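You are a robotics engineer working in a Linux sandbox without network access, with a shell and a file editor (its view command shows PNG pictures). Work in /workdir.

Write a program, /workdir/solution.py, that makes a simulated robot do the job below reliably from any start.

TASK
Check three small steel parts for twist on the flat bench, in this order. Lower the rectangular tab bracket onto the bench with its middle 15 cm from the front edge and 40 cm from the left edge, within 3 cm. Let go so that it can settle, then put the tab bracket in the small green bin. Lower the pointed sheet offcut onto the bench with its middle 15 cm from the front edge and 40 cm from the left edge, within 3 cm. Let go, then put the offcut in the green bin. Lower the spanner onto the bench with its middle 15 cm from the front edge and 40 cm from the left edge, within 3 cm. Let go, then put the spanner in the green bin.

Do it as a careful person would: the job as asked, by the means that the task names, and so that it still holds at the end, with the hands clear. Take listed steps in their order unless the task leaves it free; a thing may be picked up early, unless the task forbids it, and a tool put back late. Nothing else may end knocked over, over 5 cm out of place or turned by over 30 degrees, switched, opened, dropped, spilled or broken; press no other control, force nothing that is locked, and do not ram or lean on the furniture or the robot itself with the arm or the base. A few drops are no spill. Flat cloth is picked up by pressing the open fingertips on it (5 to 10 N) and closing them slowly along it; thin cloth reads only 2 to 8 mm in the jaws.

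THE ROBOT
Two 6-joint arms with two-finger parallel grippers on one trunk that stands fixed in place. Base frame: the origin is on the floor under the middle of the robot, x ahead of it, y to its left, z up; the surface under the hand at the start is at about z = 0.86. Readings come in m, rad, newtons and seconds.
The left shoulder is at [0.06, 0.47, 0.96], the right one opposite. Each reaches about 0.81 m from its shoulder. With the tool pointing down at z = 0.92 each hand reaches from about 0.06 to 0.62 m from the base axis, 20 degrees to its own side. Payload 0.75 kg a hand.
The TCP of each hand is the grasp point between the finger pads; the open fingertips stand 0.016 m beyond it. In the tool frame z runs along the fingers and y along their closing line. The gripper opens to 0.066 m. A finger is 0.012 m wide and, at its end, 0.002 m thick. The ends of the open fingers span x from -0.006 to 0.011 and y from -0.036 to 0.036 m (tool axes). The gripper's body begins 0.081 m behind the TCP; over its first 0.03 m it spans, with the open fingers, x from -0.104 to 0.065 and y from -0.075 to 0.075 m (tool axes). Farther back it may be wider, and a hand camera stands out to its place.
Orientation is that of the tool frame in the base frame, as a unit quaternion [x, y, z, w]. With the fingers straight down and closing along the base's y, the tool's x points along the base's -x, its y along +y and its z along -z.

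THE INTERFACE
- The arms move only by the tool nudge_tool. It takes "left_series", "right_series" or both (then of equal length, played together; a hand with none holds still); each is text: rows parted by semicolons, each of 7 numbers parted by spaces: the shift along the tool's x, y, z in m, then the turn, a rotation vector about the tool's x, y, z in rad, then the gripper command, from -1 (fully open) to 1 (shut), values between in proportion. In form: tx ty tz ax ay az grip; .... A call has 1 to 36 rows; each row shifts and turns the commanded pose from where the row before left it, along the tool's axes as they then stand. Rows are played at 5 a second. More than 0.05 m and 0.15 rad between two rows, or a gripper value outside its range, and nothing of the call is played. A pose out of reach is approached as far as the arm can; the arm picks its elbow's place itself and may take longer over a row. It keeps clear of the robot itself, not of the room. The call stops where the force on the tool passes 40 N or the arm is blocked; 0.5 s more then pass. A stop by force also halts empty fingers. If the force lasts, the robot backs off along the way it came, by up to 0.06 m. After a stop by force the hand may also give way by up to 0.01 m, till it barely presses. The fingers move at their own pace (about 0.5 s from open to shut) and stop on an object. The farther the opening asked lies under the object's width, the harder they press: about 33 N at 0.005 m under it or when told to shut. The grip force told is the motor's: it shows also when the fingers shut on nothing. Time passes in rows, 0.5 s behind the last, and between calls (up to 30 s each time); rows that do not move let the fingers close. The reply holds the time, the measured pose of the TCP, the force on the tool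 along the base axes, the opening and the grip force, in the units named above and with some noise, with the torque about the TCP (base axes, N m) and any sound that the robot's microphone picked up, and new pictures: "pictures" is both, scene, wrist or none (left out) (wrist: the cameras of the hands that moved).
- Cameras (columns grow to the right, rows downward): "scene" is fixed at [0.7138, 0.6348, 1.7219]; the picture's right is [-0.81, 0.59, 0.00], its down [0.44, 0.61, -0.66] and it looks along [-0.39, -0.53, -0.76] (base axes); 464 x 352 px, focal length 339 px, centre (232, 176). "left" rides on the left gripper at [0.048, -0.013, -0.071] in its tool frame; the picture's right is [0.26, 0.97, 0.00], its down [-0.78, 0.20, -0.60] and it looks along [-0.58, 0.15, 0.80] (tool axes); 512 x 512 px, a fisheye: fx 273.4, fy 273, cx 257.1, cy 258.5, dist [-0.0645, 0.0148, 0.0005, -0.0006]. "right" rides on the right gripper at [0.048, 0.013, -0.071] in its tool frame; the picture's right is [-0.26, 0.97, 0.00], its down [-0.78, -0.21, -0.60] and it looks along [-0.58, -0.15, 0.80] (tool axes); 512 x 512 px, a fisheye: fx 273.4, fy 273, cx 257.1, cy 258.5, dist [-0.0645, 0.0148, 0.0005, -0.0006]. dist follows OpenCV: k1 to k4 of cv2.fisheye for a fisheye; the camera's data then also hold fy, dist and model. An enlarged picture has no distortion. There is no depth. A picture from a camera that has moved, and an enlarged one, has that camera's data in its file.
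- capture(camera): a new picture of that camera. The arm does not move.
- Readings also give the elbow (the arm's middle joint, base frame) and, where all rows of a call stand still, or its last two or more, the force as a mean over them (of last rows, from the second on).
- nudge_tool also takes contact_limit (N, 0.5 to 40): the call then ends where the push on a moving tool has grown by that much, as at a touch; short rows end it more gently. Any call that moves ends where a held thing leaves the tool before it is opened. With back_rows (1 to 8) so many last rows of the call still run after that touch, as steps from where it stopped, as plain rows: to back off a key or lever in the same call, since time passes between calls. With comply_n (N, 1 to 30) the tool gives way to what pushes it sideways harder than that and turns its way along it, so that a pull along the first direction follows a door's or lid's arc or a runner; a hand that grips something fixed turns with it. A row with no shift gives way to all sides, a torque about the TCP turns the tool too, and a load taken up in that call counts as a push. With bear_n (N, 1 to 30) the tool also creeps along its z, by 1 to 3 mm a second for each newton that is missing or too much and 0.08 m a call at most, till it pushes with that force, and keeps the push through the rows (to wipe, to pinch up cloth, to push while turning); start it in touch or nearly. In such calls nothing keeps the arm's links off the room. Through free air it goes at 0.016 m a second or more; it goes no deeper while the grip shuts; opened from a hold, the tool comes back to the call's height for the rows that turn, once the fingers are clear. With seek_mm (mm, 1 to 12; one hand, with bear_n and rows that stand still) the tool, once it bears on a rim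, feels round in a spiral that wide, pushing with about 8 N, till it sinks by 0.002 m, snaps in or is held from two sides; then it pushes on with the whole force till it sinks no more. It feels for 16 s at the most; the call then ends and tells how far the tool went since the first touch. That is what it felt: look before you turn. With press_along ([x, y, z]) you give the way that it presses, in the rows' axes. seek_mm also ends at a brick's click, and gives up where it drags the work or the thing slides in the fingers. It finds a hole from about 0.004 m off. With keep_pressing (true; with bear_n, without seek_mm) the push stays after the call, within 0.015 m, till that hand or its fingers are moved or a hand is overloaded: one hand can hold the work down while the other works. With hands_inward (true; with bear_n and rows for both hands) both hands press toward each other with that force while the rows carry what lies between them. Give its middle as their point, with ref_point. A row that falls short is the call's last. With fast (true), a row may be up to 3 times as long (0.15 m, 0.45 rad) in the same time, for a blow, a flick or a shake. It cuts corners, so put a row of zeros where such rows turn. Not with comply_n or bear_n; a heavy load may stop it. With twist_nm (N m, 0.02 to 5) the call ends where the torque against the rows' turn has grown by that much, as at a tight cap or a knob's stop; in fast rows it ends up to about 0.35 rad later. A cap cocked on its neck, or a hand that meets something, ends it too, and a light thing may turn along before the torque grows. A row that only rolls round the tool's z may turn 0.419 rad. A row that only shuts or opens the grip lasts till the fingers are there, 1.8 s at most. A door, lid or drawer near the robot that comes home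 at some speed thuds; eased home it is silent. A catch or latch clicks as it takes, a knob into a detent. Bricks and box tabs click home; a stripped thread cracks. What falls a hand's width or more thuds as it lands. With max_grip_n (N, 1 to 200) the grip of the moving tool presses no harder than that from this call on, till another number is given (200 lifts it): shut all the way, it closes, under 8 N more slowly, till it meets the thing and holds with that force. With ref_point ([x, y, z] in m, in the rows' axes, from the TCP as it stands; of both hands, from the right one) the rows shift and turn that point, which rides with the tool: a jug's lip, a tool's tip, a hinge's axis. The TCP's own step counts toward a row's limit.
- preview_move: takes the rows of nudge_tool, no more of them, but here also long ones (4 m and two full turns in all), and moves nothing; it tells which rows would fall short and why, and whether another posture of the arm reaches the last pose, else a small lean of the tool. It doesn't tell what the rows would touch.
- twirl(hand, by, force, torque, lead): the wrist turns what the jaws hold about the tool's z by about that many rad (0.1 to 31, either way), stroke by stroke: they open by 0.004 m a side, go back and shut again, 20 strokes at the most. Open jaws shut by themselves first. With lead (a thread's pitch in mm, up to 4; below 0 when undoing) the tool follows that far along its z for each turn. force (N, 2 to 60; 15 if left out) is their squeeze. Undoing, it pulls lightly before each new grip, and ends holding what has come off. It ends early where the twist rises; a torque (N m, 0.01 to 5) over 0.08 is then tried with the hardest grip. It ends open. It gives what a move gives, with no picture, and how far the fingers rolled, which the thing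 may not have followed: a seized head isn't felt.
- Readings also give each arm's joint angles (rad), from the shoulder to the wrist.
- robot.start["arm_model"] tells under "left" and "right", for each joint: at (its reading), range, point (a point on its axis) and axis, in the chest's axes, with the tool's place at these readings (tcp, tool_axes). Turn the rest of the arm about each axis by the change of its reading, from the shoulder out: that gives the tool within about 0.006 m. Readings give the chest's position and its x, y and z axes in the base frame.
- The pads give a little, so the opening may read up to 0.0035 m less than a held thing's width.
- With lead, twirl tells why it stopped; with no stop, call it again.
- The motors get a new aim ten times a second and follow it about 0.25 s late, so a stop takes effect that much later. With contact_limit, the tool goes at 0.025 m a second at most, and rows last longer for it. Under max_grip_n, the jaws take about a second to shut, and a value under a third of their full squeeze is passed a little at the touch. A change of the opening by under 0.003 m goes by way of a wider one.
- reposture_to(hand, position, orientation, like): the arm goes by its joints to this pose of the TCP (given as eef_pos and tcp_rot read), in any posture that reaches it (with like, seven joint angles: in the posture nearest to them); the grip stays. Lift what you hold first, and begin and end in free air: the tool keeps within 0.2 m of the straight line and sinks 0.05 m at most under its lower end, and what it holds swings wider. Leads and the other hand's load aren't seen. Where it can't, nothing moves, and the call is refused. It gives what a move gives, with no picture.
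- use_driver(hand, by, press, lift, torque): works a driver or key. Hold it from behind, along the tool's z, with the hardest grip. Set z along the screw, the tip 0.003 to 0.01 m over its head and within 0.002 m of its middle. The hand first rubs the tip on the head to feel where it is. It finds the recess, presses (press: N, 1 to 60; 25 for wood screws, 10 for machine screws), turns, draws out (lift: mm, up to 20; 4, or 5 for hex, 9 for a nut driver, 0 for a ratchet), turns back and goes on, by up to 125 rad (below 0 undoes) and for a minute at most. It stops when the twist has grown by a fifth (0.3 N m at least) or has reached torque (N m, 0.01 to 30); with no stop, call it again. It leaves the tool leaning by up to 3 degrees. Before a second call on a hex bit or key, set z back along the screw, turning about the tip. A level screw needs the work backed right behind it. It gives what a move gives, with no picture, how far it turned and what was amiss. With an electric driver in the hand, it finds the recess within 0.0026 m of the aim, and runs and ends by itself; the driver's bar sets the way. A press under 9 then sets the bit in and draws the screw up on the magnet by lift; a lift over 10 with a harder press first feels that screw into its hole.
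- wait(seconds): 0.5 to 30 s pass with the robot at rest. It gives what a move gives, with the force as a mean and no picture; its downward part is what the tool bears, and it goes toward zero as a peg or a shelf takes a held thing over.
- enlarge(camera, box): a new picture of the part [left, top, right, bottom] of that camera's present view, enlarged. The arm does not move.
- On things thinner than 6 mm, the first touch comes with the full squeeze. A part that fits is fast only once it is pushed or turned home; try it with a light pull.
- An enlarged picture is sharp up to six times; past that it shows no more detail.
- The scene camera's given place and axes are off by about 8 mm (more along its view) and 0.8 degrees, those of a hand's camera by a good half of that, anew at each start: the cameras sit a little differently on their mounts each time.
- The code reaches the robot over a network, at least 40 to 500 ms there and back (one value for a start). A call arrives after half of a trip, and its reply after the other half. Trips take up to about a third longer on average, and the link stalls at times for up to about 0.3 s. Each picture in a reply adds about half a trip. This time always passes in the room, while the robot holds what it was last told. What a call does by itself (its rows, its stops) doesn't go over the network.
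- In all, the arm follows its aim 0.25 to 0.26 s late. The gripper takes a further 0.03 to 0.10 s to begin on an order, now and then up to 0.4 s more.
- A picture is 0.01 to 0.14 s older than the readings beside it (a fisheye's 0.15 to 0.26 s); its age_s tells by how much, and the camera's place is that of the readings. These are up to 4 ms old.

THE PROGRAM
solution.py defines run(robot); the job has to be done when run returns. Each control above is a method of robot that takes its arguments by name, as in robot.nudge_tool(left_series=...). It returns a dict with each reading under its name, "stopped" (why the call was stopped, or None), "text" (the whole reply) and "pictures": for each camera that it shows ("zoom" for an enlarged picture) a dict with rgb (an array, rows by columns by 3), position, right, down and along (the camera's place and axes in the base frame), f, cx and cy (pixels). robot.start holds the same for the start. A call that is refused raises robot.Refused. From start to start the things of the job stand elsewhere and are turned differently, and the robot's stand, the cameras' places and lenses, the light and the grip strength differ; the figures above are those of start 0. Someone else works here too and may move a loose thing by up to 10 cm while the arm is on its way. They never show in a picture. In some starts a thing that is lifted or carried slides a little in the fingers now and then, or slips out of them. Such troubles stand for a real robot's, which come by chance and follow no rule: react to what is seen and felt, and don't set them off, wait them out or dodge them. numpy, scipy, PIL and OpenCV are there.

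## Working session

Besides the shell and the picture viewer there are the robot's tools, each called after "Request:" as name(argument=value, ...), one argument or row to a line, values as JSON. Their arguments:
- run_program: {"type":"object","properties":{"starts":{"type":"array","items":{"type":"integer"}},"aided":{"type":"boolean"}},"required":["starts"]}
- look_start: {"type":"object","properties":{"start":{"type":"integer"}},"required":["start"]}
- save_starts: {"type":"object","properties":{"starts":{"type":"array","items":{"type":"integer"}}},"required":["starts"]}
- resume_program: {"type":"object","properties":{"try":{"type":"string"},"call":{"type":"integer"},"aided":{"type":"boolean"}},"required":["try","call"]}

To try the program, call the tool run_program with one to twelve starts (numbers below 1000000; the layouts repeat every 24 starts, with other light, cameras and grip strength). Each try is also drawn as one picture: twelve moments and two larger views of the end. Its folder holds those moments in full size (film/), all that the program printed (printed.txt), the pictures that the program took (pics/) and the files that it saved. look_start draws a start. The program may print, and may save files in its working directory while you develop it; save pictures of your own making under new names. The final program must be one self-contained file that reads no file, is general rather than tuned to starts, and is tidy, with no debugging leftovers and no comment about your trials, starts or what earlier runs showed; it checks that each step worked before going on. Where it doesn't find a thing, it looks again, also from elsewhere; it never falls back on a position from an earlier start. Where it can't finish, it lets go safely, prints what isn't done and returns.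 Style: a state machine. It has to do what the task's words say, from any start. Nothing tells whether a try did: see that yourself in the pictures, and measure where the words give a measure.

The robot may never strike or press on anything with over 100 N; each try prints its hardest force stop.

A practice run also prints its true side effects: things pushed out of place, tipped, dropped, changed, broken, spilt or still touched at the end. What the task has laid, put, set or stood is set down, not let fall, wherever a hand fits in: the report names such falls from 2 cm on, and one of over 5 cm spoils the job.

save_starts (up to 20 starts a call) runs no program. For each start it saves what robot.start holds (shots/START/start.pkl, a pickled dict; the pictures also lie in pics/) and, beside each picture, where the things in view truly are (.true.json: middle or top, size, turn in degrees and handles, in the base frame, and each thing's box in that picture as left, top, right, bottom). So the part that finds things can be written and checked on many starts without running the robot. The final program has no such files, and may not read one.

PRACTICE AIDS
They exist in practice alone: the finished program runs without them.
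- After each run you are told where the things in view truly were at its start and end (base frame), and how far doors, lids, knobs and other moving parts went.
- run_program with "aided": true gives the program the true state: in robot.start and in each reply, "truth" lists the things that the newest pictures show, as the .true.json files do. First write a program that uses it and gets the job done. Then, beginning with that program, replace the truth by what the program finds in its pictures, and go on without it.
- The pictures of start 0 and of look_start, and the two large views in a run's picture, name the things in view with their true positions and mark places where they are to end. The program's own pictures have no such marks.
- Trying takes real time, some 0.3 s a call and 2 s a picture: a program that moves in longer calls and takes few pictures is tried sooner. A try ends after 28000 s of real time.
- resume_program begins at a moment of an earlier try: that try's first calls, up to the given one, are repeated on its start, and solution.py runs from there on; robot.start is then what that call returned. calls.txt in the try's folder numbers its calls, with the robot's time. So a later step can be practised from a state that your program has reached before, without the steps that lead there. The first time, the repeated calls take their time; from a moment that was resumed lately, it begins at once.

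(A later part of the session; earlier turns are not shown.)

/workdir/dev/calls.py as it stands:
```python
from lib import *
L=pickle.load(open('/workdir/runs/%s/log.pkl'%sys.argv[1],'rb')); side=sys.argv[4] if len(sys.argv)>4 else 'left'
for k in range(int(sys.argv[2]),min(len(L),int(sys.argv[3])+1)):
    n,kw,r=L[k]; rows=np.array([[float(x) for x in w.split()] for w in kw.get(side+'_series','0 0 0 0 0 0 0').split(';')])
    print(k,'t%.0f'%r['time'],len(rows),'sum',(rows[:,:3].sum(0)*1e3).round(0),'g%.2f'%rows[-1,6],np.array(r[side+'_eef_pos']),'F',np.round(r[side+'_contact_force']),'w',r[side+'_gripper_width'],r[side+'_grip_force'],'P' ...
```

```bash
cd /workdir/dev; python calls.py 009_start5 7 16; python calls.py 009_start5 34 44; python calls.py 009_start1 7 19; grep -n -m12 -E "lower|set down|in hand" ../runs/009_start1/trace.txt
```

```text
7 t19 8 sum [-68. -81.  -3.] g-1.00 [0.3806 0.0387 1.0336] F [-12.  16.  -5.] w 0.0659 0.1 P 
8 t41 14 sum [305. 105.   6.] g-0.42 [0.3295 0.3608 0.9626] F [14. -8. -0.] w 0.0472 0.1 P 
9 t44 7 sum [ 2. -3. 67.] g-0.42 [0.3225 0.3663 0.9042] F [ 2. -2.  8.] w 0.0472 0.1 P 
10 t45 2 sum [-1.  3. 15.] g-0.42 [0.3259 0.3658 0.8873] F [ 3. -3.  8.] w 0.0472 0.1  
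11 t46 2 sum [-1. -1. 11.] g-0.42 [0.3255 0.3668 0.8771] F [ 3. -2.  7.] w 0.0472 0.0  
12 t46 1 sum [-1. -1.  5.] g-0.42 [0.3266 0.3667 0.8763] F [ 4.  3. 22.] w 0.0472 0.7  
13 t47 1 sum [-2. -1.  3.] g-0.42 [0.327  0.3667 0.8764] F [ 1.  7. 32.] w 0.0479 2.2  
14 t48 3 sum [0. 0. 0.] g-0.42 [0.327  0.3667 0.8764] F [ 0.  7. 31.] w 0.0479 1.8 P 
15 t49 3 sum [0. 0. 0.] g1.00 [0.3237 0.367  0.8768] F [-12.   5.  -1.] w 0.0443 0.0  stopped in row 1 (left hand): the force on the tool passed its limit a
16 t51 6 sum [  3.   1. -90.] g1.00 [0.3265 0.3673 0.9572] F [ -0.  -0. -11.] w 0.031 21.6  
34 t123 1 sum [0. 0. 0.] g0.00 [0.2931 0.4756 1.1186] F [ 3. -0.  1.] w 0.031 22.0  
35 t126 13 sum [-128. -259.  142.] g0.27 [0.4078 0.2178 0.9581] F [-13.  11.  -4.] w 0.031 21.3 P 
36 t128 6 sum [ 0. -2. 57.] g0.27 [0.4087 0.2183 0.9073] F [ 3. -4.  6.] w 0.031 21.7 P 
37 t129 2 sum [ 3.  1. 18.] g0.27 [0.4063 0.2196 0.8901] F [ 3. -2.  5.] w 0.031 22.1  
38 t130 1 sum [0. 0. 5.] g0.27 [0.4065 0.2193 0.8874] F [ 2. -2. 11.] w 0.031 21.8  
39 t131 1 sum [0. 0. 3.] g0.27 [0.4067 0.2192 0.8855] F [11. -9. 16.] w 0.0313 22.0  
40 t132 1 sum [1. 1. 4.] g0.27 [0.4067 0.2192 0.8851] F [ 7. -5. 16.] w 0.031 22.3  
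41 t133 1 sum [1. 0. 3.] g0.27 [0.4067 0.2195 0.8844] F [11. -7. 20.] w 0.0313 22.2  
42 t134 3 sum [0. 0. 0.] g0.27 [0.4066 0.2196 0.8841] F [10. -8. 19.] w 0.031 22.0 P 
43 t135 3 sum [0. 0. 0.] g1.00 [0.4064 0.2197 0.884 ] F [ 9. -6. 18.] w 0.031 22.3  
44 t136 3 sum [0. 0. 0.] g0.27 [0.4063 0.2197 0.8839] F [ 7. -6. 19.] w 0.031 22.3  
7 t20 8 sum [-67. -80.  -2.] g-1.00 [0.3792 0.0397 1.0351] F [-10.  14.  -4.] w 0.0661 0.0 P 
8 t41 13 sum [268. 100.   8.] g-0.64 [0.3428 0.3252 0.9603] F [12. -7. -2.] w 0.054 0.1 P 
9 t44 6 sum [ 1. -6. 62.] g-0.64 [0.336  0.3287 0.9084] F [ 2. -2.  6.] w 0.054 0.2 P 
10 t45 2 sum [-1.  1. 15.] g-0.64 [0.3373 0.3292 0.8931] F [ 2. -0.  6.] w 0.054 0.1  
11 t46 2 sum [-1. -1. 11.] g-0.64 [0.3364 0.3284 0.8823] F [ 1. -2.  6.] w 0.054 0.0  
12 t47 1 sum [-1.  2.  3.] g-0.64 [0.3366 0.3282 0.878 ] F [-5.  1.  5.] w 0.054 0.0  
13 t48 1 sum [ 1. -2.  6.] g-0.64 [0.3378 0.3279 0.8758] F [ 3. -1. 14.] w 0.0536 0.0  
14 t49 1 sum [-0. -0.  3.] g-0.64 [0.3383 0.328  0.8758] F [ 5. -2. 23.] w 0.0543 0.8  
15 t50 1 sum [-1. -1.  3.] g-0.64 [0.3385 0.328  0.8758] F [ 1.  0. 29.] w 0.0547 1.6  
16 t51 3 sum [0. 0. 0.] g-0.64 [0.3384 0.328  0.8758] F [ 2.  1. 30.] w 0.0543 1.2 P 
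17 t52 3 sum [0. 0. 0.] g1.00 [0.336  0.3273 0.8757] F [-14.   4.  18.] w 0.035 0.0  stopped in row 1 (left hand): the force on the tool passed its limit a
18 t54 6 sum [  2.   4. -97.] g1.00 [0.3369 0.3279 0.9635] F [ 1. -1. -9.] w 0.0308 30.7  
19 t58 14 sum [  9.   6. -59.] g1.00 [0.3377 0.3378 1.0214] F [ 2. -2. -9.] w 0.0308 31.2 P 
13:    lower True 6 calls [-0.2 -0.3  0.1  1.   0.5  7.2] F [1.0, 0.2, 28.6]
33:    lower True 5 calls [-0.2 -0.2  0.2  0.6  0.3  4.9] F [-6.7, 10.0, 13.0]
46:    lower True 7 calls [-0.3 -0.3 -0.1  0.4 -1.1  3.9] F [-3.2, 5.6, 17.4]
59:    lower True 7 calls [-0.5 -0.3  0.1  0.6 -1.   2.1] F [-1.6, 0.2, 14.9]
72:    lower True 7 calls [-0.6 -0.2 -0.   0.2 -1.7  1.9] F [-4.8, 3.2, 12.9]
85:    lower True 8 calls [-0.6 -0.3 -0.6 -0.  -1.6  1.8] F [3.9, -6.6, 16.4]
106:    lower True 6 calls [-0.1 -0.  -0.4  0.  -0.9  1.5] F [-2.7, 1.1, 16.7]
122:    lower True 7 calls [-0.3 -0.2 -0.1  0.2 -1.   1.4] F [1.9, -7.3, 18.9]
153:    lower True 8 calls [-0.2 -0.3 -0.   0.7 -1.1  1.5] F [3.0, -3.7, 17.5]
166:    lower True 7 calls [-0.4 -0.2 -0.2  0.5 -1.2  1.5] F [-2.5, 0.8, 16.1]
201:    lower True 5 calls [ 0.  -0.5  0.1  1.3  0.6  7.2] F [-3.9, 1.7, 39.2]
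```

```bash
cd /workdir/dev; sed -n 26,48p ../runs/009_start1/trace.txt | cut -c1-200; python calls.py 009_start1 26 44
```

```text
the bracket was not found
[35] choose offcut r
    plan left check cost 0.00 grip (-0.036, -0.012, 0.005) lean 0 open 0.024 goal [0.44  0.205] -91 cpu 0.3
[36] approach offcut l
    search offcut 1 [0.3462 0.1041] -91 q0.90 s1.00 0
[37] grasp offcut l
    fit offcut q0.79 s1.00 [-0.  -0.  -0.1 -0.3  1.1  0. ]
    lower True 5 calls [-0.2 -0.2  0.2  0.6  0.3  4.9] F [-6.7, 10.0, 13.0]
    fit offcut q0.90 s0.67 [-0.  -0.   0.2  0.8 -1.6  0. ]
[45] recover offcut l
[46] find offcut l
[46] look_around offcut l
    search offcut 1 None
    search offcut 2 [0.347  0.1037] -91 q0.81 s1.00 0
[49] choose offcut l
    plan left check cost 0.00 grip (-0.036, -0.012, 0.005) lean 0 open 0.024 goal [0.44  0.205] -91 cpu 0.2
[49] approach offcut l
    search offcut 1 [0.3469 0.1037] -91 q0.84 s1.00 0
[50] grasp offcut l
    fit offcut q0.74 s1.00 [-0.  -0.   0.  -0.2  0.1  0. ]
    lower True 7 calls [-0.3 -0.3 -0.1  0.4 -1.1  3.9] F [-3.2, 5.6, 17.4]
    fit offcut q0.90 s0.67 [-0.  -0.  -0.4  0.2 -1.5  0. ]
[60] recover offcut l
26 t88 12 sum [-71. -29. -23.] g1.00 [0.4004 0.2695 1.0183] F [-13.   7.  -6.] w 0.0308 30.8 P 
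27 t91 12 sum [-119.   -2.    0.] g1.00 [0.4013 0.1472 1.0204] F [-12.  11.  -4.] w 0.0308 30.9 P 
28 t93 8 sum [-70. -78.  -4.] g1.00 [0.3829 0.0452 1.0378] F [-10.  14.  -5.] w 0.0308 30.6 P 
29 t99 15 sum [ 191.  362. -172.] g1.00 [0.2981 0.4745 1.1219] F [ 2.  0. -9.] w 0.0308 30.9  
30 t102 1 sum [0. 0. 0.] g0.00 [0.2979 0.4766 1.123 ] F [ 5.  0. -4.] w 0.0308 31.0 P 
31 t105 1 sum [0. 0. 0.] g0.00 [0.2978 0.4767 1.1238] F [ 4. -1. -4.] w 0.0308 31.4 P 
32 t108 1 sum [0. 0. 0.] g0.00 [0.2976 0.4766 1.1245] F [ 5. -1. -2.] w 0.0308 31.0 P 
33 t112 1 sum [0. 0. 0.] g0.00 [0.2975 0.4767 1.125 ] F [ 5. -1. -1.] w 0.0308 31.2 P 
34 t115 1 sum [0. 0. 0.] g0.00 [0.2974 0.4768 1.1252] F [ 5. -0. -1.] w 0.0308 31.1 P 
35 t118 1 sum [0. 0. 0.] g0.00 [0.2973 0.4768 1.1255] F [ 4. -0.  0.] w 0.0308 31.1 P 
36 t128 1 sum [0. 0. 0.] g0.00 [0.2969 0.477  1.1263] F [ 5.  0. -0.] w 0.0308 31.7  
37 t132 15 sum [ -50. -336.  151.] g0.27 [0.3411 0.1487 0.9665] F [-9. 12. -2.] w 0.0308 30.9 P 
38 t134 6 sum [ 4. -3. 57.] g0.27 [0.3409 0.1455 0.912 ] F [-1.  1.  5.] w 0.0308 30.3 P 
39 t136 2 sum [ 3.  2. 16.] g0.27 [0.3388 0.147  0.8973] F [ 1. -2.  5.] w 0.0308 31.2  
40 t137 1 sum [0. 1. 4.] g0.27 [0.3385 0.147  0.8933] F [ 1. -2.  6.] w 0.0308 30.5  
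41 t138 1 sum [0. 1. 6.] g0.27 [0.3385 0.1492 0.8876] F [ 1. -2.  9.] w 0.0308 30.8  
42 t139 1 sum [-0. -2.  4.] g0.27 [0.3391 0.1485 0.8869] F [-4.  5. 13.] w 0.0308 30.9  
43 t140 1 sum [ 0. -1.  3.] g0.27 [0.3392 0.148  0.8867] F [-7. 10. 13.] w 0.0312 30.8  
44 t141 3 sum [0. 0. 0.] g0.27 [0.3396 0.1477 0.8869] F [-6.  9. 14.] w 0.0308 30.9 P 
```

```bash
cd /workdir && ls . dev src runs && wc -l src/*.py dev/*.py && cat src/a_geometry.py src/b_view.py
```

```text
.:
dev
pics
runs
shots
solution.py
src
start0
view

dev:
ba.py
base.py
boxfit.py
build.sh
calls.py
e1.py
e2.py
e3.py
e4.py
edge.py
lib.py
look.py
m1.py
m2.py
m3.py
m4.py
m5.py
m6.py
mont.py
s1.py
s2.py
t1.py
t2.py
t3.py
t4.py
t5.py
t6.py
t7.py
t8.py
tail.py

runs:
003_start0
004_start3
005_start10
005_start4
005_start7
006_start3
007_start0
007_start1
007_start10
007_start11
007_start2
007_start3
007_start4
007_start5
007_start6
007_start7
007_start8
007_start9
008_start12
008_start13
008_start14
009_start1
009_start5

src:
a_geometry.py
b_view.py
c_find.py
d_hand.py
e_plan.py
f_job.py
   162 src/a_geometry.py
   188 src/b_view.py
   244 src/c_find.py
   108 src/d_hand.py
   134 src/e_plan.py
   366 src/f_job.py
   105 dev/ba.py
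    57 dev/base.py
    34 dev/boxfit.py
     5 dev/calls.py
    25 dev/e1.py
    22 dev/e2.py
    12 dev/e3.py
    32 dev/e4.py
    90 dev/edge.py
    45 dev/lib.py
    18 dev/look.py
     6 dev/m1.py
    16 dev/m2.py
    44 dev/m3.py
    10 dev/m4.py
    22 dev/m5.py
    13 dev/m6.py
    15 dev/mont.py
    10 dev/s1.py
    10 dev/s2.py
    14 dev/t1.py
    12 dev/t2.py
    19 dev/t3.py
     9 dev/t4.py
    19 dev/t5.py
     9 dev/t6.py
     6 dev/t7.py
    38 dev/t8.py
    55 dev/tail.py
  1974 total
"""Lowers three steel parts onto the bench's check spot, one after the other, and puts each in the green bin.

The wrist cameras do all the finding. An arm first looks at the bench from several sides and
works out from the bench's stains where its joints and its camera truly are. Things are then
found by their edges, and grasps and placings are planned with a model of the gripper.
Lengths are in metres and angles in radians; a pose is a 4 x 4 matrix in the base frame.
"""
import itertools
import math
from dataclasses import dataclass, replace

import cv2
import numpy as np
from scipy.optimize import least_squares
from scipy.spatial.transform import Rotation

BENCH_Z = 0.86
SPOT_FROM_FRONT, SPOT_FROM_LEFT, SPOT_TOLERANCE = 0.15, 0.40, 0.03
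TIP = 0.016            # the fingertips' lead on the TCP
FULL_OPENING = 0.066
STRETCH = 0.594        # from shoulder to wrist, with the elbow still a little bent
UP = np.array([0.0, 0.0, 1.0])
DOWNWARD = np.diag([-1.0, 1.0, -1.0])


# ---------------------------------------------------------------- geometry

def unit(v):
    return v / (np.linalg.norm(v, axis=-1, keepdims=True) + 1e-12)


def wrap(angle):
    return (angle + math.pi) % math.tau - math.pi


def turn(vector):
    return cv2.Rodrigues(np.array(vector, float))[0]


def turn_vector(matrix):
    return Rotation.from_matrix(matrix[:3, :3]).as_rotvec()


def orthonormal(columns):
    u, _, v = np.linalg.svd(np.array(columns, float).T)
    return u @ v


def pose(rotation=None, position=(0, 0, 0)):
    out = np.eye(4)
    out[:3, 3] = position
    if rotation is not None:
        out[:3, :3] = rotation
    return out


def flat_pose(x, y, yaw, z=BENCH_Z):
    return pose(turn(yaw * UP), (x, y, z))


def yaw_of(frame):
    return math.atan2(frame[1, 0], frame[0, 0])


def inverse(frame):
    return pose(frame[:3, :3].T, -frame[:3, 3] @ frame[:3, :3])


def carry(frame, points):
    """The points as a frame places them; a stack of frames gives a stack of point sets."""
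    if frame.ndim == 2:
        return np.asarray(points) @ frame[:3, :3].T + frame[:3, 3]
    return points @ np.swapaxes(frame[:, :3, :3], 1, 2) + frame[:, None, :3, 3]


def raised(frame, by):
    return pose(position=by * UP) @ frame


def nudged(frame, change):
    """The frame turned about its own origin by change[:3] and shifted by change[3:], in base axes."""
    return pose(turn(change[:3]) @ frame[:3, :3], frame[:3, 3] + change[3:])


def difference(frame, origin):
    """The change that nudges origin to frame."""
    return np.r_[turn_vector(frame[:3, :3] @ origin[:3, :3].T), frame[:3, 3] - origin[:3, 3]]


def skew(v):
    return np.cross(np.eye(3), v[..., None, :])


class Chain:
    """The joints of one arm."""

    def __init__(self, start, side):
        model = start["arm_model"][side]
        chest = pose(orthonormal(start["chest axes"]), start["chest position"])
        ranges = np.array(model["range"])
        self.moving = ranges[:, 1] > ranges[:, 0]
        self.rest = np.array(model["at"])[self.moving]
        self.axes = unit(np.array(model["axis"])[self.moving]) @ chest[:3, :3].T
        self.points = carry(chest, np.array(model["point"])[self.moving])
        self.tool = chest @ pose(orthonormal(model["tool_axes"]), model["tcp"])
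        self.shoulder = self.points[1]
        self.wrist_length = np.linalg.norm(self.tool[:3, 3] - self.points[4])

    def forward(self, angles):
        """The tool's pose at these angles, and its Jacobian."""
        link, axes, points = np.eye(4), [], []
        for axis, point, angle in zip(self.axes, self.points, angles - self.rest):
            axes.append(link[:3, :3] @ axis)
            points.append(carry(link, point))
            rotation = turn(axis * angle)
            link = link @ pose(rotation, point - rotation @ point)
        tool = link @ self.tool
        return tool, np.c_[axes, np.cross(axes, tool[:3, 3] - points)].T

    def solve(self, target, angles):
        """The angles near the given ones that put the tool at target."""
        for _ in range(40):
            tool, jacobian = self.forward(angles)
            step = np.linalg.solve(jacobian.T @ jacobian + 1e-5 * np.eye(6), jacobian.T @ difference(target, tool))
            angles = angles + np.clip(step, -0.3, 0.3)
            if np.abs(step).max() < 1e-5:
                break
        return angles

    def bearing(self, tools):
        wrist = tools[..., :3, 3] - self.wrist_length * tools[..., :3, 2] - self.shoulder
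        return np.arctan2(wrist[..., 1], wrist[..., 0])

    def roll(self, tools):
        """About how far the last joint is turned; 0 has the camera on the shoulder's side."""
        return wrap(np.arctan2(-tools[..., 1, 0], -tools[..., 0, 0]) - self.bearing(tools))

    def split(self, tool):
        """The tool's lean (a rotation vector) and its spin, counted on the wrist's way round."""
        across = np.cross(-UP, tool[:3, 2])
        lean = unit(across) * math.atan2(np.linalg.norm(across), -tool[2, 2])
        bearing = self.bearing(tool)
        return lean, bearing + wrap(yaw_of(turn(-lean) @ tool[:3, :3] @ DOWNWARD) - bearing)

    def within_reach(self, tools):
        """Leans each tool about its fingertips by as much as the arm's length asks; returns these angles too."""
        tips, length = tools[:, :3, 3] + TIP * tools[:, :3, 2], self.wrist_length + TIP
        out = tips - self.shoulder
        distance = np.linalg.norm(out, axis=1)
        allowed = np.arccos(np.clip((distance ** 2 + length ** 2 - STRETCH ** 2) / (2 * length * distance), -1, 0.9))
        extra = np.maximum(np.arccos(np.clip((unit(out) * tools[:, :3, 2]).sum(1), -1, 1)) - allowed, 0)
        leaning = Rotation.from_rotvec(unit(np.cross(tools[:, :3, 2], out)) * extra[:, None]).as_matrix()
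        tools = tools.copy()
        tools[:, :3, :3] = leaning @ tools[:, :3, :3]
        tools[:, :3, 3] = tips - TIP * tools[:, :3, 2]
        return tools, extra

    def outward_pose(self, position, spin, lean):
        """A pose with the fingers down, leaning away from the shoulder."""
        axis = unit(np.cross(np.subtract(position, self.shoulder), UP))
        return pose(turn(lean * axis) @ turn(spin * UP) @ DOWNWARD, position)


# ---------------------------------------------------------------- pictures

def blur(image, sigma):
    return cv2.GaussianBlur(image, (0, 0), sigma)


def finger_corners(width, side, margin=0.0):
    """Four corners for each cross-section of one finger, in the tool frame; side is 1 or -1."""
    sections = ((TIP + margin, -0.005, 0.008, 0.0, 0.002), (-0.029, -0.020, 0.022, 0.002, 0.020),
                (-0.050, -0.027, 0.028, 0.003, 0.023), (-0.072, -0.020, 0.020, 0.004, 0.026))
    return np.array([[(x, side * (width / 2 + y), z) for x in (x0 - margin, x1 + margin)
                      for y in (y0 - margin, y1 + margin)] for z, x0, x1, y0, y1 in sections])


class View:
    """A wrist picture, with the pose from which it was taken."""

    def __init__(self, hand, reply):
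        self.hand, self.lens = hand, reply["pictures"][hand.side]
        self.angles, self.read_tool = hand.readings(reply)
        self.width = reply[hand.side + "_gripper_width"]
        camera = pose(orthonormal([self.lens[axis] for axis in ("right", "down", "along")]), self.lens["position"])
        self.read_mount = inverse(self.read_tool) @ camera
        self.rgb = self.lens["rgb"].astype(np.float32)
        self.grey = blur(self.rgb.mean(2), 1.5)
        self.smooth = blur(np.sqrt(self.rgb + 4), 0.8)
        self.play = np.zeros(6)
        self.update()

    def camera_for(self, errors):
        tool = self.hand.true_pose(self.angles, self.read_tool, errors)
        mount = nudged(self.read_mount, errors[6:])
        return nudged(tool @ mount, self.play)

    def update(self):
        """Takes over the hand's present calibration."""
        self.camera = self.camera_for(self.hand.errors)
        self.tool = self.camera @ inverse(nudged(self.read_mount, self.hand.errors[6:]))
        self.clear, near_fingers = np.zeros((2, *self.grey.shape), np.uint8)
        centre = round(self.lens["cx"]), round(self.lens["cy"])
        cv2.circle(self.clear, centre, round(1.03 * self.lens["f"]), 1, -1)
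        self.clear[:4] = self.clear[-4:] = self.clear[:, :4] = self.clear[:, -4:] = 0
        for side in (1, -1):
            corners = finger_corners(self.width, side, 0.004).reshape(-1, 3)
            middles = (corners[:, None] + corners[None]).reshape(-1, 3) / 2
            cv2.fillConvexPoly(near_fingers, cv2.convexHull(self.pixels(carry(self.tool, middles)).astype(np.int32)), 1)
        dark = near_fingers * (self.grey < np.clip(0.5 * np.median(self.grey[self.clear > near_fingers]), 55, 80))
        dark = cv2.morphologyEx(dark, cv2.MORPH_OPEN, np.ones((5, 5)))
        self.clear[cv2.dilate(cv2.morphologyEx(dark, cv2.MORPH_CLOSE, np.ones((9, 9))), np.ones((7, 7))) > 0] = 0

    def pixels(self, points):
        local = carry(inverse(self.camera), points)
        radius = np.hypot(local[..., 0], local[..., 1]) + 1e-9
        angle = np.minimum(np.arctan2(radius, local[..., 2]), 1.5)
        scale = angle * np.polyval([*self.lens["dist"][::-1], 1], angle ** 2) / radius
        focal, centre = (self.lens["f"], self.lens["fy"]), (self.lens["cx"], self.lens["cy"])
        return local[..., :2] * scale[..., None] * focal + centre

    @staticmethod
    def sample(image, pixels, how=cv2.INTER_LINEAR):
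        return cv2.remap(image, pixels.astype(np.float32), None, how)

    def sees(self, pixels):
        return self.sample(self.clear, pixels, cv2.INTER_NEAREST) > 0

    def grain(self, points):
        """How long a pixel is at most on a level surface at these points."""
        offset = points - self.camera[:3, 3]
        return (offset ** 2).sum(-1) / np.abs(offset[..., 2]) / self.lens["f"]


class Grid:
    """Level raster over the bench: rows run along x and columns along y."""

    def __init__(self, low, high, step, z=BENCH_Z):
        self.low, self.step, self.z = np.array(low, float), step, z
        self.shape = tuple(np.ceil((high - self.low) / step).astype(int))
        self.points = self.at(np.moveaxis(np.indices(self.shape), 0, -1))

    def at(self, cells):
        return np.insert(self.low + self.step * np.asarray(cells), 2, self.z, axis=-1)


# ---------------------------------------------------------------- calibration

# How far the readings may be off: six joints, then the camera mount's turn and shift.
ERROR_SPREAD = np.array([0.015, 0.01, 0.01, 0.04, 0.03, 0.05] + [0.005] * 3 + [0.003] * 3)
# Per pass: search reach in cells, a single view's play (turn, shift) and the outlier scales in rad.
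PASSES = ((26, (0.003, 0.001), (0.08, 0.05, 0.03, 0.02, 0.01, 0.006)),
          (8, (0.004, 0.001), (0.02, 0.01, 0.006, 0.004)),
          (4, (0.005, 0.0015), (0.006, 0.004, 0.003, 0.003)))
BENCH_GRID = Grid((0.15, -0.50), (0.75, 0.75), 0.00125)


class Stains:
    """The fine pattern of the bench's top as one view shows it, seen from straight above."""

    def __init__(self, view):
        self.camera = view.camera
        rgb, grey = blur(view.rgb, 1.5), view.grey
        steel = (grey > 0.45 * np.percentile(grey[view.clear > 0], 75)) & (grey < 250)
        steel &= rgb[..., 1] < 1.18 * rgb[..., ::2].mean(2)
        pixels = view.pixels(BENCH_GRID.points)
        usable = view.sample(cv2.erode(view.clear * steel, np.ones((9, 9))), pixels, cv2.INTER_NEAREST)
        self.weight = (usable * (view.grain(BENCH_GRID.points) < 0.0035)).astype(np.float32)
        level = view.sample(np.log(view.rgb.mean(2) + 10), pixels)
        self.weight *= 1 - cv2.dilate((np.abs(self.detail(level)) > 0.11).astype(np.uint8), np.ones((13, 13)))
        self.pattern = np.tanh(self.detail(level) / 0.03)

    def detail(self, level):
        fine, coarse = (blur(level * self.weight, sigma) / (blur(self.weight, sigma) + 1e-4) for sigma in (1.2, 4))
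        return (fine - coarse) * self.weight

    def rays(self, cells):
        return unit(carry(inverse(self.camera), BENCH_GRID.at(cells)))

    def match(self, other, reach, half=14, stride=20):
        """Rays of both cameras to the stains that both show."""
        shared = cv2.blur(self.weight * other.weight, (2 * half + 1,) * 2)
        rim, found = half + reach, []
        for i, j in rim + stride * np.argwhere(shared[rim:-rim:stride, rim:-rim:stride] > 0.75):
            score = cv2.matchTemplate(other.pattern[i - rim:i + rim + 1, j - rim:j + rim + 1],
                                      self.pattern[i - half:i + half + 1, j - half:j + half + 1], cv2.TM_CCORR_NORMED)
            row, column = np.unravel_index(score.argmax(), score.shape)
            if score[row, column] < 0.5 or not (0 < row < 2 * reach and 0 < column < 2 * reach):
                continue
            c = score[row - 1:row + 2, column - 1:column + 2]
            mixed = (c[2, 2] + c[0, 0] - c[2, 0] - c[0, 2]) / 4
            bend = np.array([[c[2, 1] + c[0, 1] - 2 * c[1, 1], mixed], [mixed, c[1, 2] + c[1, 0] - 2 * c[1, 1]]])
            if np.linalg.eigvalsh(bend)[1] < -0.025:
                peak = (row, column) - np.linalg.solve(bend, [(c[2, 1] - c[0, 1]) / 2, (c[1, 2] - c[1, 0]) / 2])
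                found.append((i, j, *((i, j) + peak - reach)))
        found = np.reshape(found, (-1, 4))
        return self.rays(found[:, :2]), other.rays(found[:, 2:])


def ray_misfit(first, second, first_rays, second_rays):
    """By what angles two cameras' rays miss each other on the bench, and how that changes with their poses."""
    out, seen = first_rays @ first[:3, :3].T, second_rays @ second[:3, :3].T
    arm = out * ((BENCH_Z - first[2, 3]) / out[:, 2:])
    back = first[:3, 3] + arm - second[:3, 3]
    length = np.linalg.norm(back, axis=1)[:, None, None]
    across = unit(np.cross(seen, (1, 0, 0)))
    gauge = np.stack([across, np.cross(seen, across)], 1) / length
    misfit = gauge @ back[..., None]
    gauge = gauge - misfit * back[:, None] / length ** 2
    slide = np.eye(3) - out[..., None] * UP / out[:, 2, None, None]
    return misfit[..., 0], np.concatenate([-gauge @ slide @ skew(arm), gauge @ slide, gauge @ skew(back), -gauge], 2)


def adjust(hand, views, matches, play, scale):
    """One Gauss-Newton step on the hand's errors and the views' play; returns the count of good matches."""
    count = 6 * len(views)
    cameras = [view.camera_for(hand.errors) for view in views]
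    effect = np.vstack([np.transpose([difference(view.camera_for(hand.errors + 1e-4 * one), camera) / 1e-4
                                      for one in np.eye(12)]) for view, camera in zip(views, cameras)])
    effect = np.c_[effect, np.eye(count)]
    normal, slope, good = np.zeros((count, count)), np.zeros(count), 0
    for (i, j), rays in matches.items():
        misfit, jacobian = ray_misfit(cameras[i], cameras[j], *rays)
        size = np.linalg.norm(misfit, axis=1)
        weight = 1 / (1 + (size / scale) ** 2) ** 2 / scale ** 2
        index = np.r_[6 * i:6 * i + 6, 6 * j:6 * j + 6]
        normal[np.ix_(index, index)] += np.einsum("n,nai,naj->ij", weight, jacobian, jacobian)
        slope[index] += np.einsum("n,nai,na->i", weight, jacobian, misfit)
        good += np.count_nonzero(size < scale)
    prior = 1 / np.r_[ERROR_SPREAD, np.tile(np.repeat(play, 3), len(views))] ** 2
    state = np.concatenate([hand.errors] + [view.play for view in views])
    state -= np.linalg.solve(effect.T @ normal @ effect + np.diag(prior), effect.T @ slope + prior * state)
    hand.errors = state[:12]
    for view, values in zip(views, state[12:].reshape(-1, 6)):
        view.play = values
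    return good


def calibrate(hand, views):
    """Fits the hand's errors to the views; returns how many stains then agree between them."""
    good = 0
    for reach, play, scales in PASSES[:1] + PASSES:
        stains = [Stains(view) for view in views]
        matches = {(i, j): stains[i].match(stains[j], reach) for i in range(len(views)) for j in range(i)}
        for scale in scales:
            good = adjust(hand, views, matches, play, scale)
        for view in views:
            view.update()
    return good
```

```bash
cd /workdir && cat src/c_find.py src/d_hand.py
```

```text
# ---------------------------------------------------------------- shapes

def line(start, end, step=0.003):
    """Points along an edge, each with the edge's direction."""
    start, way = np.array(start), np.subtract(end, start)
    count = max(2, round(np.linalg.norm(way) / step))
    return np.array([(*(start + way * (k + 1) / (count + 1)), *unit(way)) for k in range(count)])


def lines(corners, z, step=0.003):
    return [line((*a, z), (*b, z), step) for a, b in zip(corners, corners[1:])]


def arc(x, y, radius, z, start, end, count):
    return np.array([(x + radius * math.cos(a), y + radius * math.sin(a), z, -math.sin(a), math.cos(a), 0)
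                     for a in np.linspace(start, end, count)])


def rectangle(half_length, half_width):
    return [(sx * half_length, sy * half_width) for sx, sy in ((-1, -1), (1, -1), (1, 1), (-1, 1), (-1, -1))]


@dataclass
class Grip:
    point: tuple          # where the middle of the fingertips goes; at height 0 they touch the ground
    closing: float        # the direction in which they close
    width: float
    cost: float = 0.0


@dataclass(eq=False)
class Shape:
    """A thing in one of the ways it can lie. Its frame is on the ground under its middle."""
    name: str
    level: float          # the height of most of its edges
    needs: float          # the least quality of a sighting that is believed
    edges: list           # groups of edge points that the search goes by
    details: list         # more such groups, for the fit
    blocks: list          # the room it takes: x from, x to, y from, y to, top
    grips: list

    def __post_init__(self):
        self.points = np.vstack(self.edges + self.details)[:, :3]
        self.outline = np.vstack([self.points[::2], self.points[1::2] * (1, 1, 0)])
        self.radius = np.linalg.norm(self.points[:, :2], axis=1).max()


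BIN_TOP, BIN_FLOOR = 0.06, 0.005
BIN_OUTSIDE, BIN_INSIDE = np.array([0.095, 0.070]), np.array([0.083, 0.058])
BIN = Shape(
    "bin", BIN_TOP, 0.75,
    [np.vstack(pair) for pair in zip(*(lines(rectangle(*half), BIN_TOP, 0.01) for half in (BIN_OUTSIDE, BIN_INSIDE)))],
    [],
    [(-0.095, -0.083, -0.07, 0.07, BIN_TOP), (0.083, 0.095, -0.07, 0.07, BIN_TOP),
     (-0.095, 0.095, -0.07, -0.058, BIN_TOP), (-0.095, 0.095, 0.058, 0.07, BIN_TOP)],
    [])
BRACKET = Shape(
    "bracket", 0.003, 0.7,
    lines([(0.031, 0.016), (-0.035, 0.016), (-0.035, -0.016), (0.031, -0.016)], 0.003)
    + [arc(-0.019, 0, 0.0045, 0.003, 0, 5.5, 8)],
    [np.vstack([line((x, -0.012, 0.022), (x, 0.012, 0.022)) for x in (0.032, 0.035)])],
    [(-0.035, 0.035, -0.016, 0.016, 0.003), (0.032, 0.035, -0.016, 0.016, 0.022)],
    [Grip((0.006, 0, 0), math.pi / 2, 0.032), Grip((0.0335, 0, 0.008), 0, 0.003, 0.3)])
OFFCUT = Shape(
    "offcut", 0.002, 0.75,
    lines([(-0.0345, -0.0125), (0.0375, -0.0155), (0.0225, 0.0155), (-0.0345, -0.0112)], 0.002),
    [],
    [(-0.0375, 0.0, -0.015, 0.005, 0.002), (0.0, 0.0375, -0.0155, 0.0155, 0.002),
     (-0.0375, -0.035, -0.016, -0.008, 0.012)],
    [Grip((0.0, -0.005, 0), math.radians(101), 0.022, 0.3), Grip((-0.036, -0.012, 0.005), 0, 0.002)])
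SHANK = np.array([(-0.062, 0.0066), (-0.030, 0.0067), (0.0, 0.0070), (0.040, 0.0081), (0.056, 0.0098)])
SPANNER = Shape(
    "spanner", 0.005, 0.48,
    [np.vstack(lines(SHANK * (1, side), 0.004, 0.005)) for side in (1, -1)]
    + [arc(-0.0765, 0, 0.0103, 0.007, 0.9, math.tau - 0.9, 12),
       np.vstack([arc(0.0743, 0.0013, 0.015, 0.005, *span, 6) for span in ((1.0, 2.3), (-2.2, -0.7))])],
    [arc(-0.0765, 0, 0.0068, 0.008, 0, 5.7, 10),
     np.vstack([line((0.071, 0.0072, 0.005), (0.083, 0.0102, 0.005)),
                line((0.073, -0.0059, 0.005), (0.087, -0.0021, 0.005))])],
    [(-0.087, -0.066, -0.0105, 0.0105, 0.009), (-0.066, 0.06, -0.008, 0.008, 0.006),
     (0.06, 0.087, -0.015, 0.016, 0.007)],
    [Grip((x, 0, 0), math.pi / 2, 0.014, cost) for x, cost in ((0.004, 0.0), (-0.011, 0.4), (0.019, 0.4))])
LANE = replace(SPANNER, blocks=[(-0.09, 0.09, -0.011, 0.011, 0.01), (-0.02, 0.025, -0.022, 0.022, 0.01)])
SHAPES = {"bracket": [BRACKET], "offcut": [OFFCUT], "spanner": [SPANNER], "bin": [BIN]}
PARTS = ("bracket", "offcut", "spanner")


# ---------------------------------------------------------------- finding things

DIRECTIONS = 16
# How freely a fit may turn about and shift along the thing's own x, y and z.
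ON_BENCH = np.array([1e-4, 1e-4, 0.2, 0.01, 0.01, 1e-5])
ROUGHLY_ON_BENCH = np.array([0.003, 0.003, 0.2, 0.01, 0.01, 0.001])


@dataclass
class Sighting:
    shape: Shape
    frame: np.ndarray
    quality: float        # the share of the visible edges that were found
    seen: float           # the share of the edges that were in view

    @property
    def place(self):
        return self.frame[:2, 3]


def edge_maps(views, grid):
    """For each direction, how clearly an edge runs that way near each second cell of the grid."""
    total, weights = np.zeros((DIRECTIONS, *grid.shape), np.float32), np.zeros(grid.shape, np.float32)
    for view in views:
        pixels, grain = view.pixels(grid.points), view.grain(grid.points)
        weight = cv2.erode((view.sees(pixels) & (grain < 0.0025)).astype(np.uint8), np.ones((3, 3))) / (1e3 * grain)
        picture = blur(view.sample(view.smooth, pixels), 0.6)
        along_x, along_y = (cv2.Sobel(picture, cv2.CV_32F, k, 1 - k) / 8 for k in (0, 1))
        energy = (along_x ** 2 + along_y ** 2).mean(2) + 1e-9
        cosine, sine = (along_y ** 2 - along_x ** 2).mean(2) / energy, -2 * (along_x * along_y).mean(2) / energy
        strength = (np.clip((np.sqrt(energy) - 0.04) / 0.1, 0, 1) * weight).astype(np.float32)
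        for k, angle in enumerate(np.arange(DIRECTIONS) * math.tau / DIRECTIONS):
            total[k] += strength * np.maximum(cosine * math.cos(angle) + sine * math.sin(angle), 0) ** 3
        weights += weight
    maps = np.where(weights > 0, total / (weights + 1e-9), 0.3)
    return [cv2.dilate(layer, np.ones((3, 3)))[::2, ::2].copy() for layer in maps]


def candidates(views, shape, low, high, count):
    """The poses between low and high where the shape's outline fits the pictures best."""
    rim = math.ceil(shape.radius / 0.002) + 1
    grid = Grid(np.subtract(low, 0.002 * rim), np.add(high, 0.002 * rim), 0.001, BENCH_Z + shape.level)
    maps = edge_maps(views, grid)
    rows, columns = np.subtract(maps[0].shape, 2 * rim)
    best, best_yaw = np.zeros((2, rows, columns), np.float32)
    for yaw in np.arange(0, math.tau, 0.0024 / shape.radius):
        scores = []
        for edge in shape.edges:
            cells = rim + np.rint(carry(flat_pose(0, 0, yaw), edge[:, :3])[:, :2] / 0.002).astype(int)
            ways = np.rint((np.arctan2(edge[:, 4], edge[:, 3]) + yaw) * DIRECTIONS / math.pi).astype(int) % DIRECTIONS
            scores.append(sum(maps[k][i:i + rows, j:j + columns] for k, (i, j) in zip(ways, cells)) / len(edge))
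        score = 0.65 * np.mean(scores, 0) + 0.35 * np.min(scores, 0)
        best_yaw[score > best] = yaw
        np.maximum(best, score, out=best)
    peaks = np.argwhere((best == cv2.dilate(best, np.ones((5, 5)))) & (best > 0.25))
    peaks = peaks[np.argsort(-best[tuple(peaks.T)])[:count]]
    return [flat_pose(*(low + 0.002 * peak), best_yaw[tuple(peak)]) for peak in peaks]


def nearest_edges(view, frame, model, reach):
    """For each model point: the nearest picture edge across it, its normal, and whether it is in view and found."""
    pixels = view.pixels(carry(frame, model[:, :3]))
    along = unit(view.pixels(carry(frame, model[:, :3] + 0.001 * model[:, 3:])) - pixels)
    normal = along[:, ::-1] * (-1, 1)
    offsets = np.arange(-2 * math.ceil(reach) - 3, 2 * math.ceil(reach) + 4) / 2
    across = pixels[:, None] + offsets[:, None] * normal[:, None]
    strips = [view.sample(view.smooth, across + shift * along[:, None]) for shift in (-1.5, 0, 1.5)]
    profile = np.mean(strips, 0)
    slope = np.sqrt(((profile[:, 2:] - profile[:, :-2]) ** 2).mean(2))
    skewed = np.sqrt(((strips[2] - strips[0]) ** 2).mean(2))[:, 2:-2] / 3
    before, here, after = slope[:, :-2], slope[:, 1:-1], slope[:, 2:]
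    peak = (here >= before) & (here > after) & (here > 0.07) & (skewed < 0.35 * here) & view.sees(across[:, 2:-2])
    merit = peak * np.sqrt(np.minimum(here, 0.8))
    merit = merit * np.exp(-0.8 * (offsets[2:-2] / reach) ** 2)
    pick = np.arange(len(model)), merit.argmax(1)
    offset = offsets[2:-2][pick[1]] + (before - after)[pick] / np.minimum((before - 2 * here + after)[pick], -1e-6) / 4
    visible = view.sees(pixels[None])[0]
    return pixels + offset[:, None] * normal, normal, visible, visible & (merit[pick] > 0)


def fit(view, shape, start, freedom=ON_BENCH, reaches=(0.004, 0.0025, 0.0015, 0.001)):
    """Moves the shape from start onto the picture's edges."""
    groups = shape.edges + shape.details
    model, change = np.vstack(groups), np.zeros(6)
    pixel = np.linalg.norm(start[:3, 3] - view.camera[:3, 3]) / view.lens["f"]

    def placed(values):
        return start @ nudged(np.eye(4), values * freedom)

    def gaps(values):
        return ((view.pixels(carry(placed(values), model[:, :3])) - targets) * normal).sum(1)

    for reach in np.maximum(np.array(reaches) / pixel, 2):
        targets, normal, visible, found = nearest_edges(view, placed(change), model, reach)
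        change = least_squares(lambda values: np.r_[gaps(values)[found], values], change,
                               loss="cauchy", f_scale=reach / 3, max_nfev=8).x
    hits = found & (np.abs(gaps(change)) < max(0.9, 0.0007 / pixel))
    ends = np.cumsum([len(group) for group in groups])[:-1]
    shares = [hit.sum() / shown.sum() for hit, shown in zip(np.split(hits, ends), np.split(visible, ends))
              if shown.mean() > 0.4]
    return Sighting(shape, placed(change), sum(shares) / max(len(shares), 1), len(shares) / len(groups))


def inside(bin_frame, points):
    return np.all(np.abs(carry(inverse(bin_frame), points)[..., :2]) < BIN_INSIDE + 0.003, axis=-1)


def green_share(view, bin_frame):
    pixels = view.pixels(carry(bin_frame, Grid(-BIN_OUTSIDE, BIN_OUTSIDE, 0.01, BIN_TOP).points))
    rgb = view.sample(view.rgb, pixels)[view.sees(pixels)]
    return np.count_nonzero(rgb[:, 1] > 1.1 * rgb[:, ::2].mean(1)) / max(len(rgb), 1)


def search(views, name, low, high, bin_frame=None):
    """The best sighting of the named thing with its middle between low and high, or None."""
    best, best_merit = None, 0.0
    for shape in SHAPES[name]:
        for frame in candidates(views, shape, np.array(low), np.array(high), 6):
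            near = [view for view in views if view.grain(frame[:3, 3]) < 0.0022]
            if shape is BIN:
                fits = [fit(view, BIN, frame, ROUGHLY_ON_BENCH) for view in near if green_share(view, frame) > 0.5]
            else:
                floor = BIN_FLOOR if bin_frame is not None and inside(bin_frame, frame[:3, 3]) else 0.0
                fits = [fit(view, shape, raised(frame, floor)) for view in near]
            fits = sorted((one for one in fits if one.seen > 0.6), key=lambda one: -one.quality * one.seen ** 0.3)
            if fits and fits[0].quality >= shape.needs:
                merit = fits[0].quality * fits[0].seen ** 0.3 - shape.needs / 2 + 0.1 * sum(f.quality for f in fits[1:3])
                if merit > best_merit:
                    best, best_merit = fits[0], merit
    return best


def find_corner(views):
    """The bench's front left corner, with x toward the back, or None."""
    grid = Grid((0.1, -0.15), (0.7, 0.9), 0.002)
    steps, count = np.zeros((2, *grid.shape), np.float32), np.zeros(grid.shape, np.float32)
    for view in views:
        pixels = view.pixels(grid.points)
        shown = cv2.erode((view.sees(pixels) & (view.grain(grid.points) < 0.004)).astype(np.uint8), np.ones((5, 5)))
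        level = blur(np.log(view.sample(view.grey, pixels) + 10), 1.0)
        steps += shown * np.clip(np.gradient(level), -0.12, 0.12)
        count += shown
    steps /= count + 0.5

    def strongest(step, frames, along):
        cells = (carry(np.array(frames), along)[..., :2] - grid.low) / grid.step
        scores = View.sample(step, cells[..., ::-1]).mean(1)
        return frames[scores.argmax()], scores.max()

    front, front_score = strongest(
        steps[0], [flat_pose(x, 0.25, yaw) for x in np.arange(0.15, 0.5, 0.002) for yaw in np.arange(-0.1, 0.1, 0.005)],
        np.linspace((0, -0.25, 0), (0, 0.25, 0), 50))
    corner, left_score = strongest(-steps[1], [front @ flat_pose(0, y, 0, 0) for y in np.arange(0.15, 0.6, 0.002)],
                                   np.linspace((0.01, 0, 0), (0.19, 0, 0), 30))
    return corner if min(front_score, left_score) > 0.025 else None


# ---------------------------------------------------------------- the hand

# How far a joint's command must turn back before friction lets the joint follow.
DEAD_BAND = np.array([0.003, 0.028, 0.008, 0.002, 0.003, 0.003])
BAND_BELOW = np.array([0.0015, 0.024, 0.004, 0.001, 0.0015, 0.0015])


class Stopped(Exception):
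    """The robot ended a move early."""


class Hand:
    """One arm with its gripper and camera. Poses given and returned are true ones, not readings."""

    def __init__(self, robot, side):
        self.robot, self.side, self.reply = robot, side, robot.start
        self.chain = Chain(robot.start, side)
        self.errors, self.calibrated = np.zeros(12), False
        self.opening = FULL_OPENING
        self.slack = BAND_BELOW.copy()
        self.aim = self.angles

    def readings(self, reply):
        rotation = Rotation.from_quat(reply[self.side + "_tcp_rot"]).as_matrix()
        angles = np.array(reply[self.side + "_joint angles"])[self.chain.moving]
        return angles, pose(rotation, reply[self.side + "_eef_pos"])

    def true_pose(self, angles, read, errors):
        return self.chain.forward(angles + errors[:6])[0] @ inverse(self.chain.forward(angles)[0]) @ read

    @property
    def angles(self):
        return self.readings(self.reply)[0]

    @property
    def tool(self):
        return self.true_pose(*self.readings(self.reply), self.errors)

    @property
    def width(self):
        return self.reply[self.side + "_gripper_width"]

    def between(self, start, end, step):
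        """Poses along the straight line to end, with the wrist kept off its stops."""
        start, end = (np.r_[np.hstack(self.chain.split(p)), p[:3, 3]] for p in (start, end))
        way = end - start
        count = math.ceil(max(np.linalg.norm(way[4:]) / step, np.linalg.norm(way[:4]) / (3.3 * step), 1))
        return [pose(turn(s[:3]) @ turn(s[3] * UP) @ DOWNWARD, s[4:]) for s in np.linspace(start, end, count + 1)[1:]]

    def play(self, aims, picture=False):
        """Commands these joint angles, one row each."""
        grip = np.clip(1 - 2 * self.opening / FULL_OPENING, -1, 1)
        aims = aims + aims[-1:] * (2 if picture else 0)
        poses = [self.chain.forward(aim)[0] for aim in [self.aim] + aims]
        rows = []
        for row in (inverse(a) @ b for a, b in zip(poses, poses[1:])):
            parts = math.ceil(max(np.linalg.norm(row[:3, 3]) / 0.048, np.linalg.norm(turn_vector(row)) / 0.145, 1))
            rows += [" ".join(f"{v:.6f}" for v in (*row[:3, 3] / parts, *turn_vector(row) / parts, grip))] * parts
        for first in range(0, len(rows), 36):
            shown = "wrist" if picture and first + 36 >= len(rows) else "none"
            self.reply = self.robot.nudge_tool(**{self.side + "_series": "; ".join(rows[first:first + 36])},
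                                               pictures=shown)
            if self.reply["stopped"]:
                self.aim = self.angles + self.slack - BAND_BELOW
                raise Stopped(self.reply["stopped"])
        self.aim = aims[-1]

    def move(self, *targets, step=0.03, picture=False):
        """Goes from where the tool truly is through the targets, leading each joint by its dead band."""
        way = [self.tool]
        for target in targets:
            way += self.between(way[-1], target, step)
        start = angles = self.chain.solve(way[0], self.angles + self.errors[:6])
        lead, aims, before = np.zeros(6), [], self.angles
        for target in self.chain.within_reach(np.array(way[1:]))[0]:
            following = self.chain.solve(target, angles)
            change, angles = following - angles, following
            lead = np.where(change > 0.001, DEAD_BAND - self.slack, np.where(change < -0.001, -self.slack, lead))
            aims.append(self.aim + angles - start + lead)
        taken_up = aims[-1] - self.aim
        self.play(aims, picture)
        self.slack = np.clip(self.slack + taken_up - (self.angles - before), 0, DEAD_BAND)

    def lower(self, target):
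        """Goes down to target, ever more slowly; returns True if it was borne up before it got there."""
        held_up = 0.0
        for _ in range(25):
            height = self.tool[2, 3] - target[2, 3]
            if height < 0.0008:
                break
            step = min(height, 0.003 if held_up else max(0.003, min(0.015, (height - 0.01) * 0.7)))
            self.move(raised(target, height - step), step=0.008)
            progress = height - (self.tool[2, 3] - target[2, 3])
            held_up = held_up + step - progress if progress < 0.4 * step else 0.0
            if held_up > 0.004 and step < 0.0031:
                return True
        return False

    def set_fingers(self, opening, picture=False):
        self.opening = min(opening, FULL_OPENING)
        self.play([self.aim] * 3, picture)

    def look(self):
        if self.side not in (self.reply.get("pictures") or ()):
            self.play([self.aim], picture=True)
        return View(self, self.reply)
```

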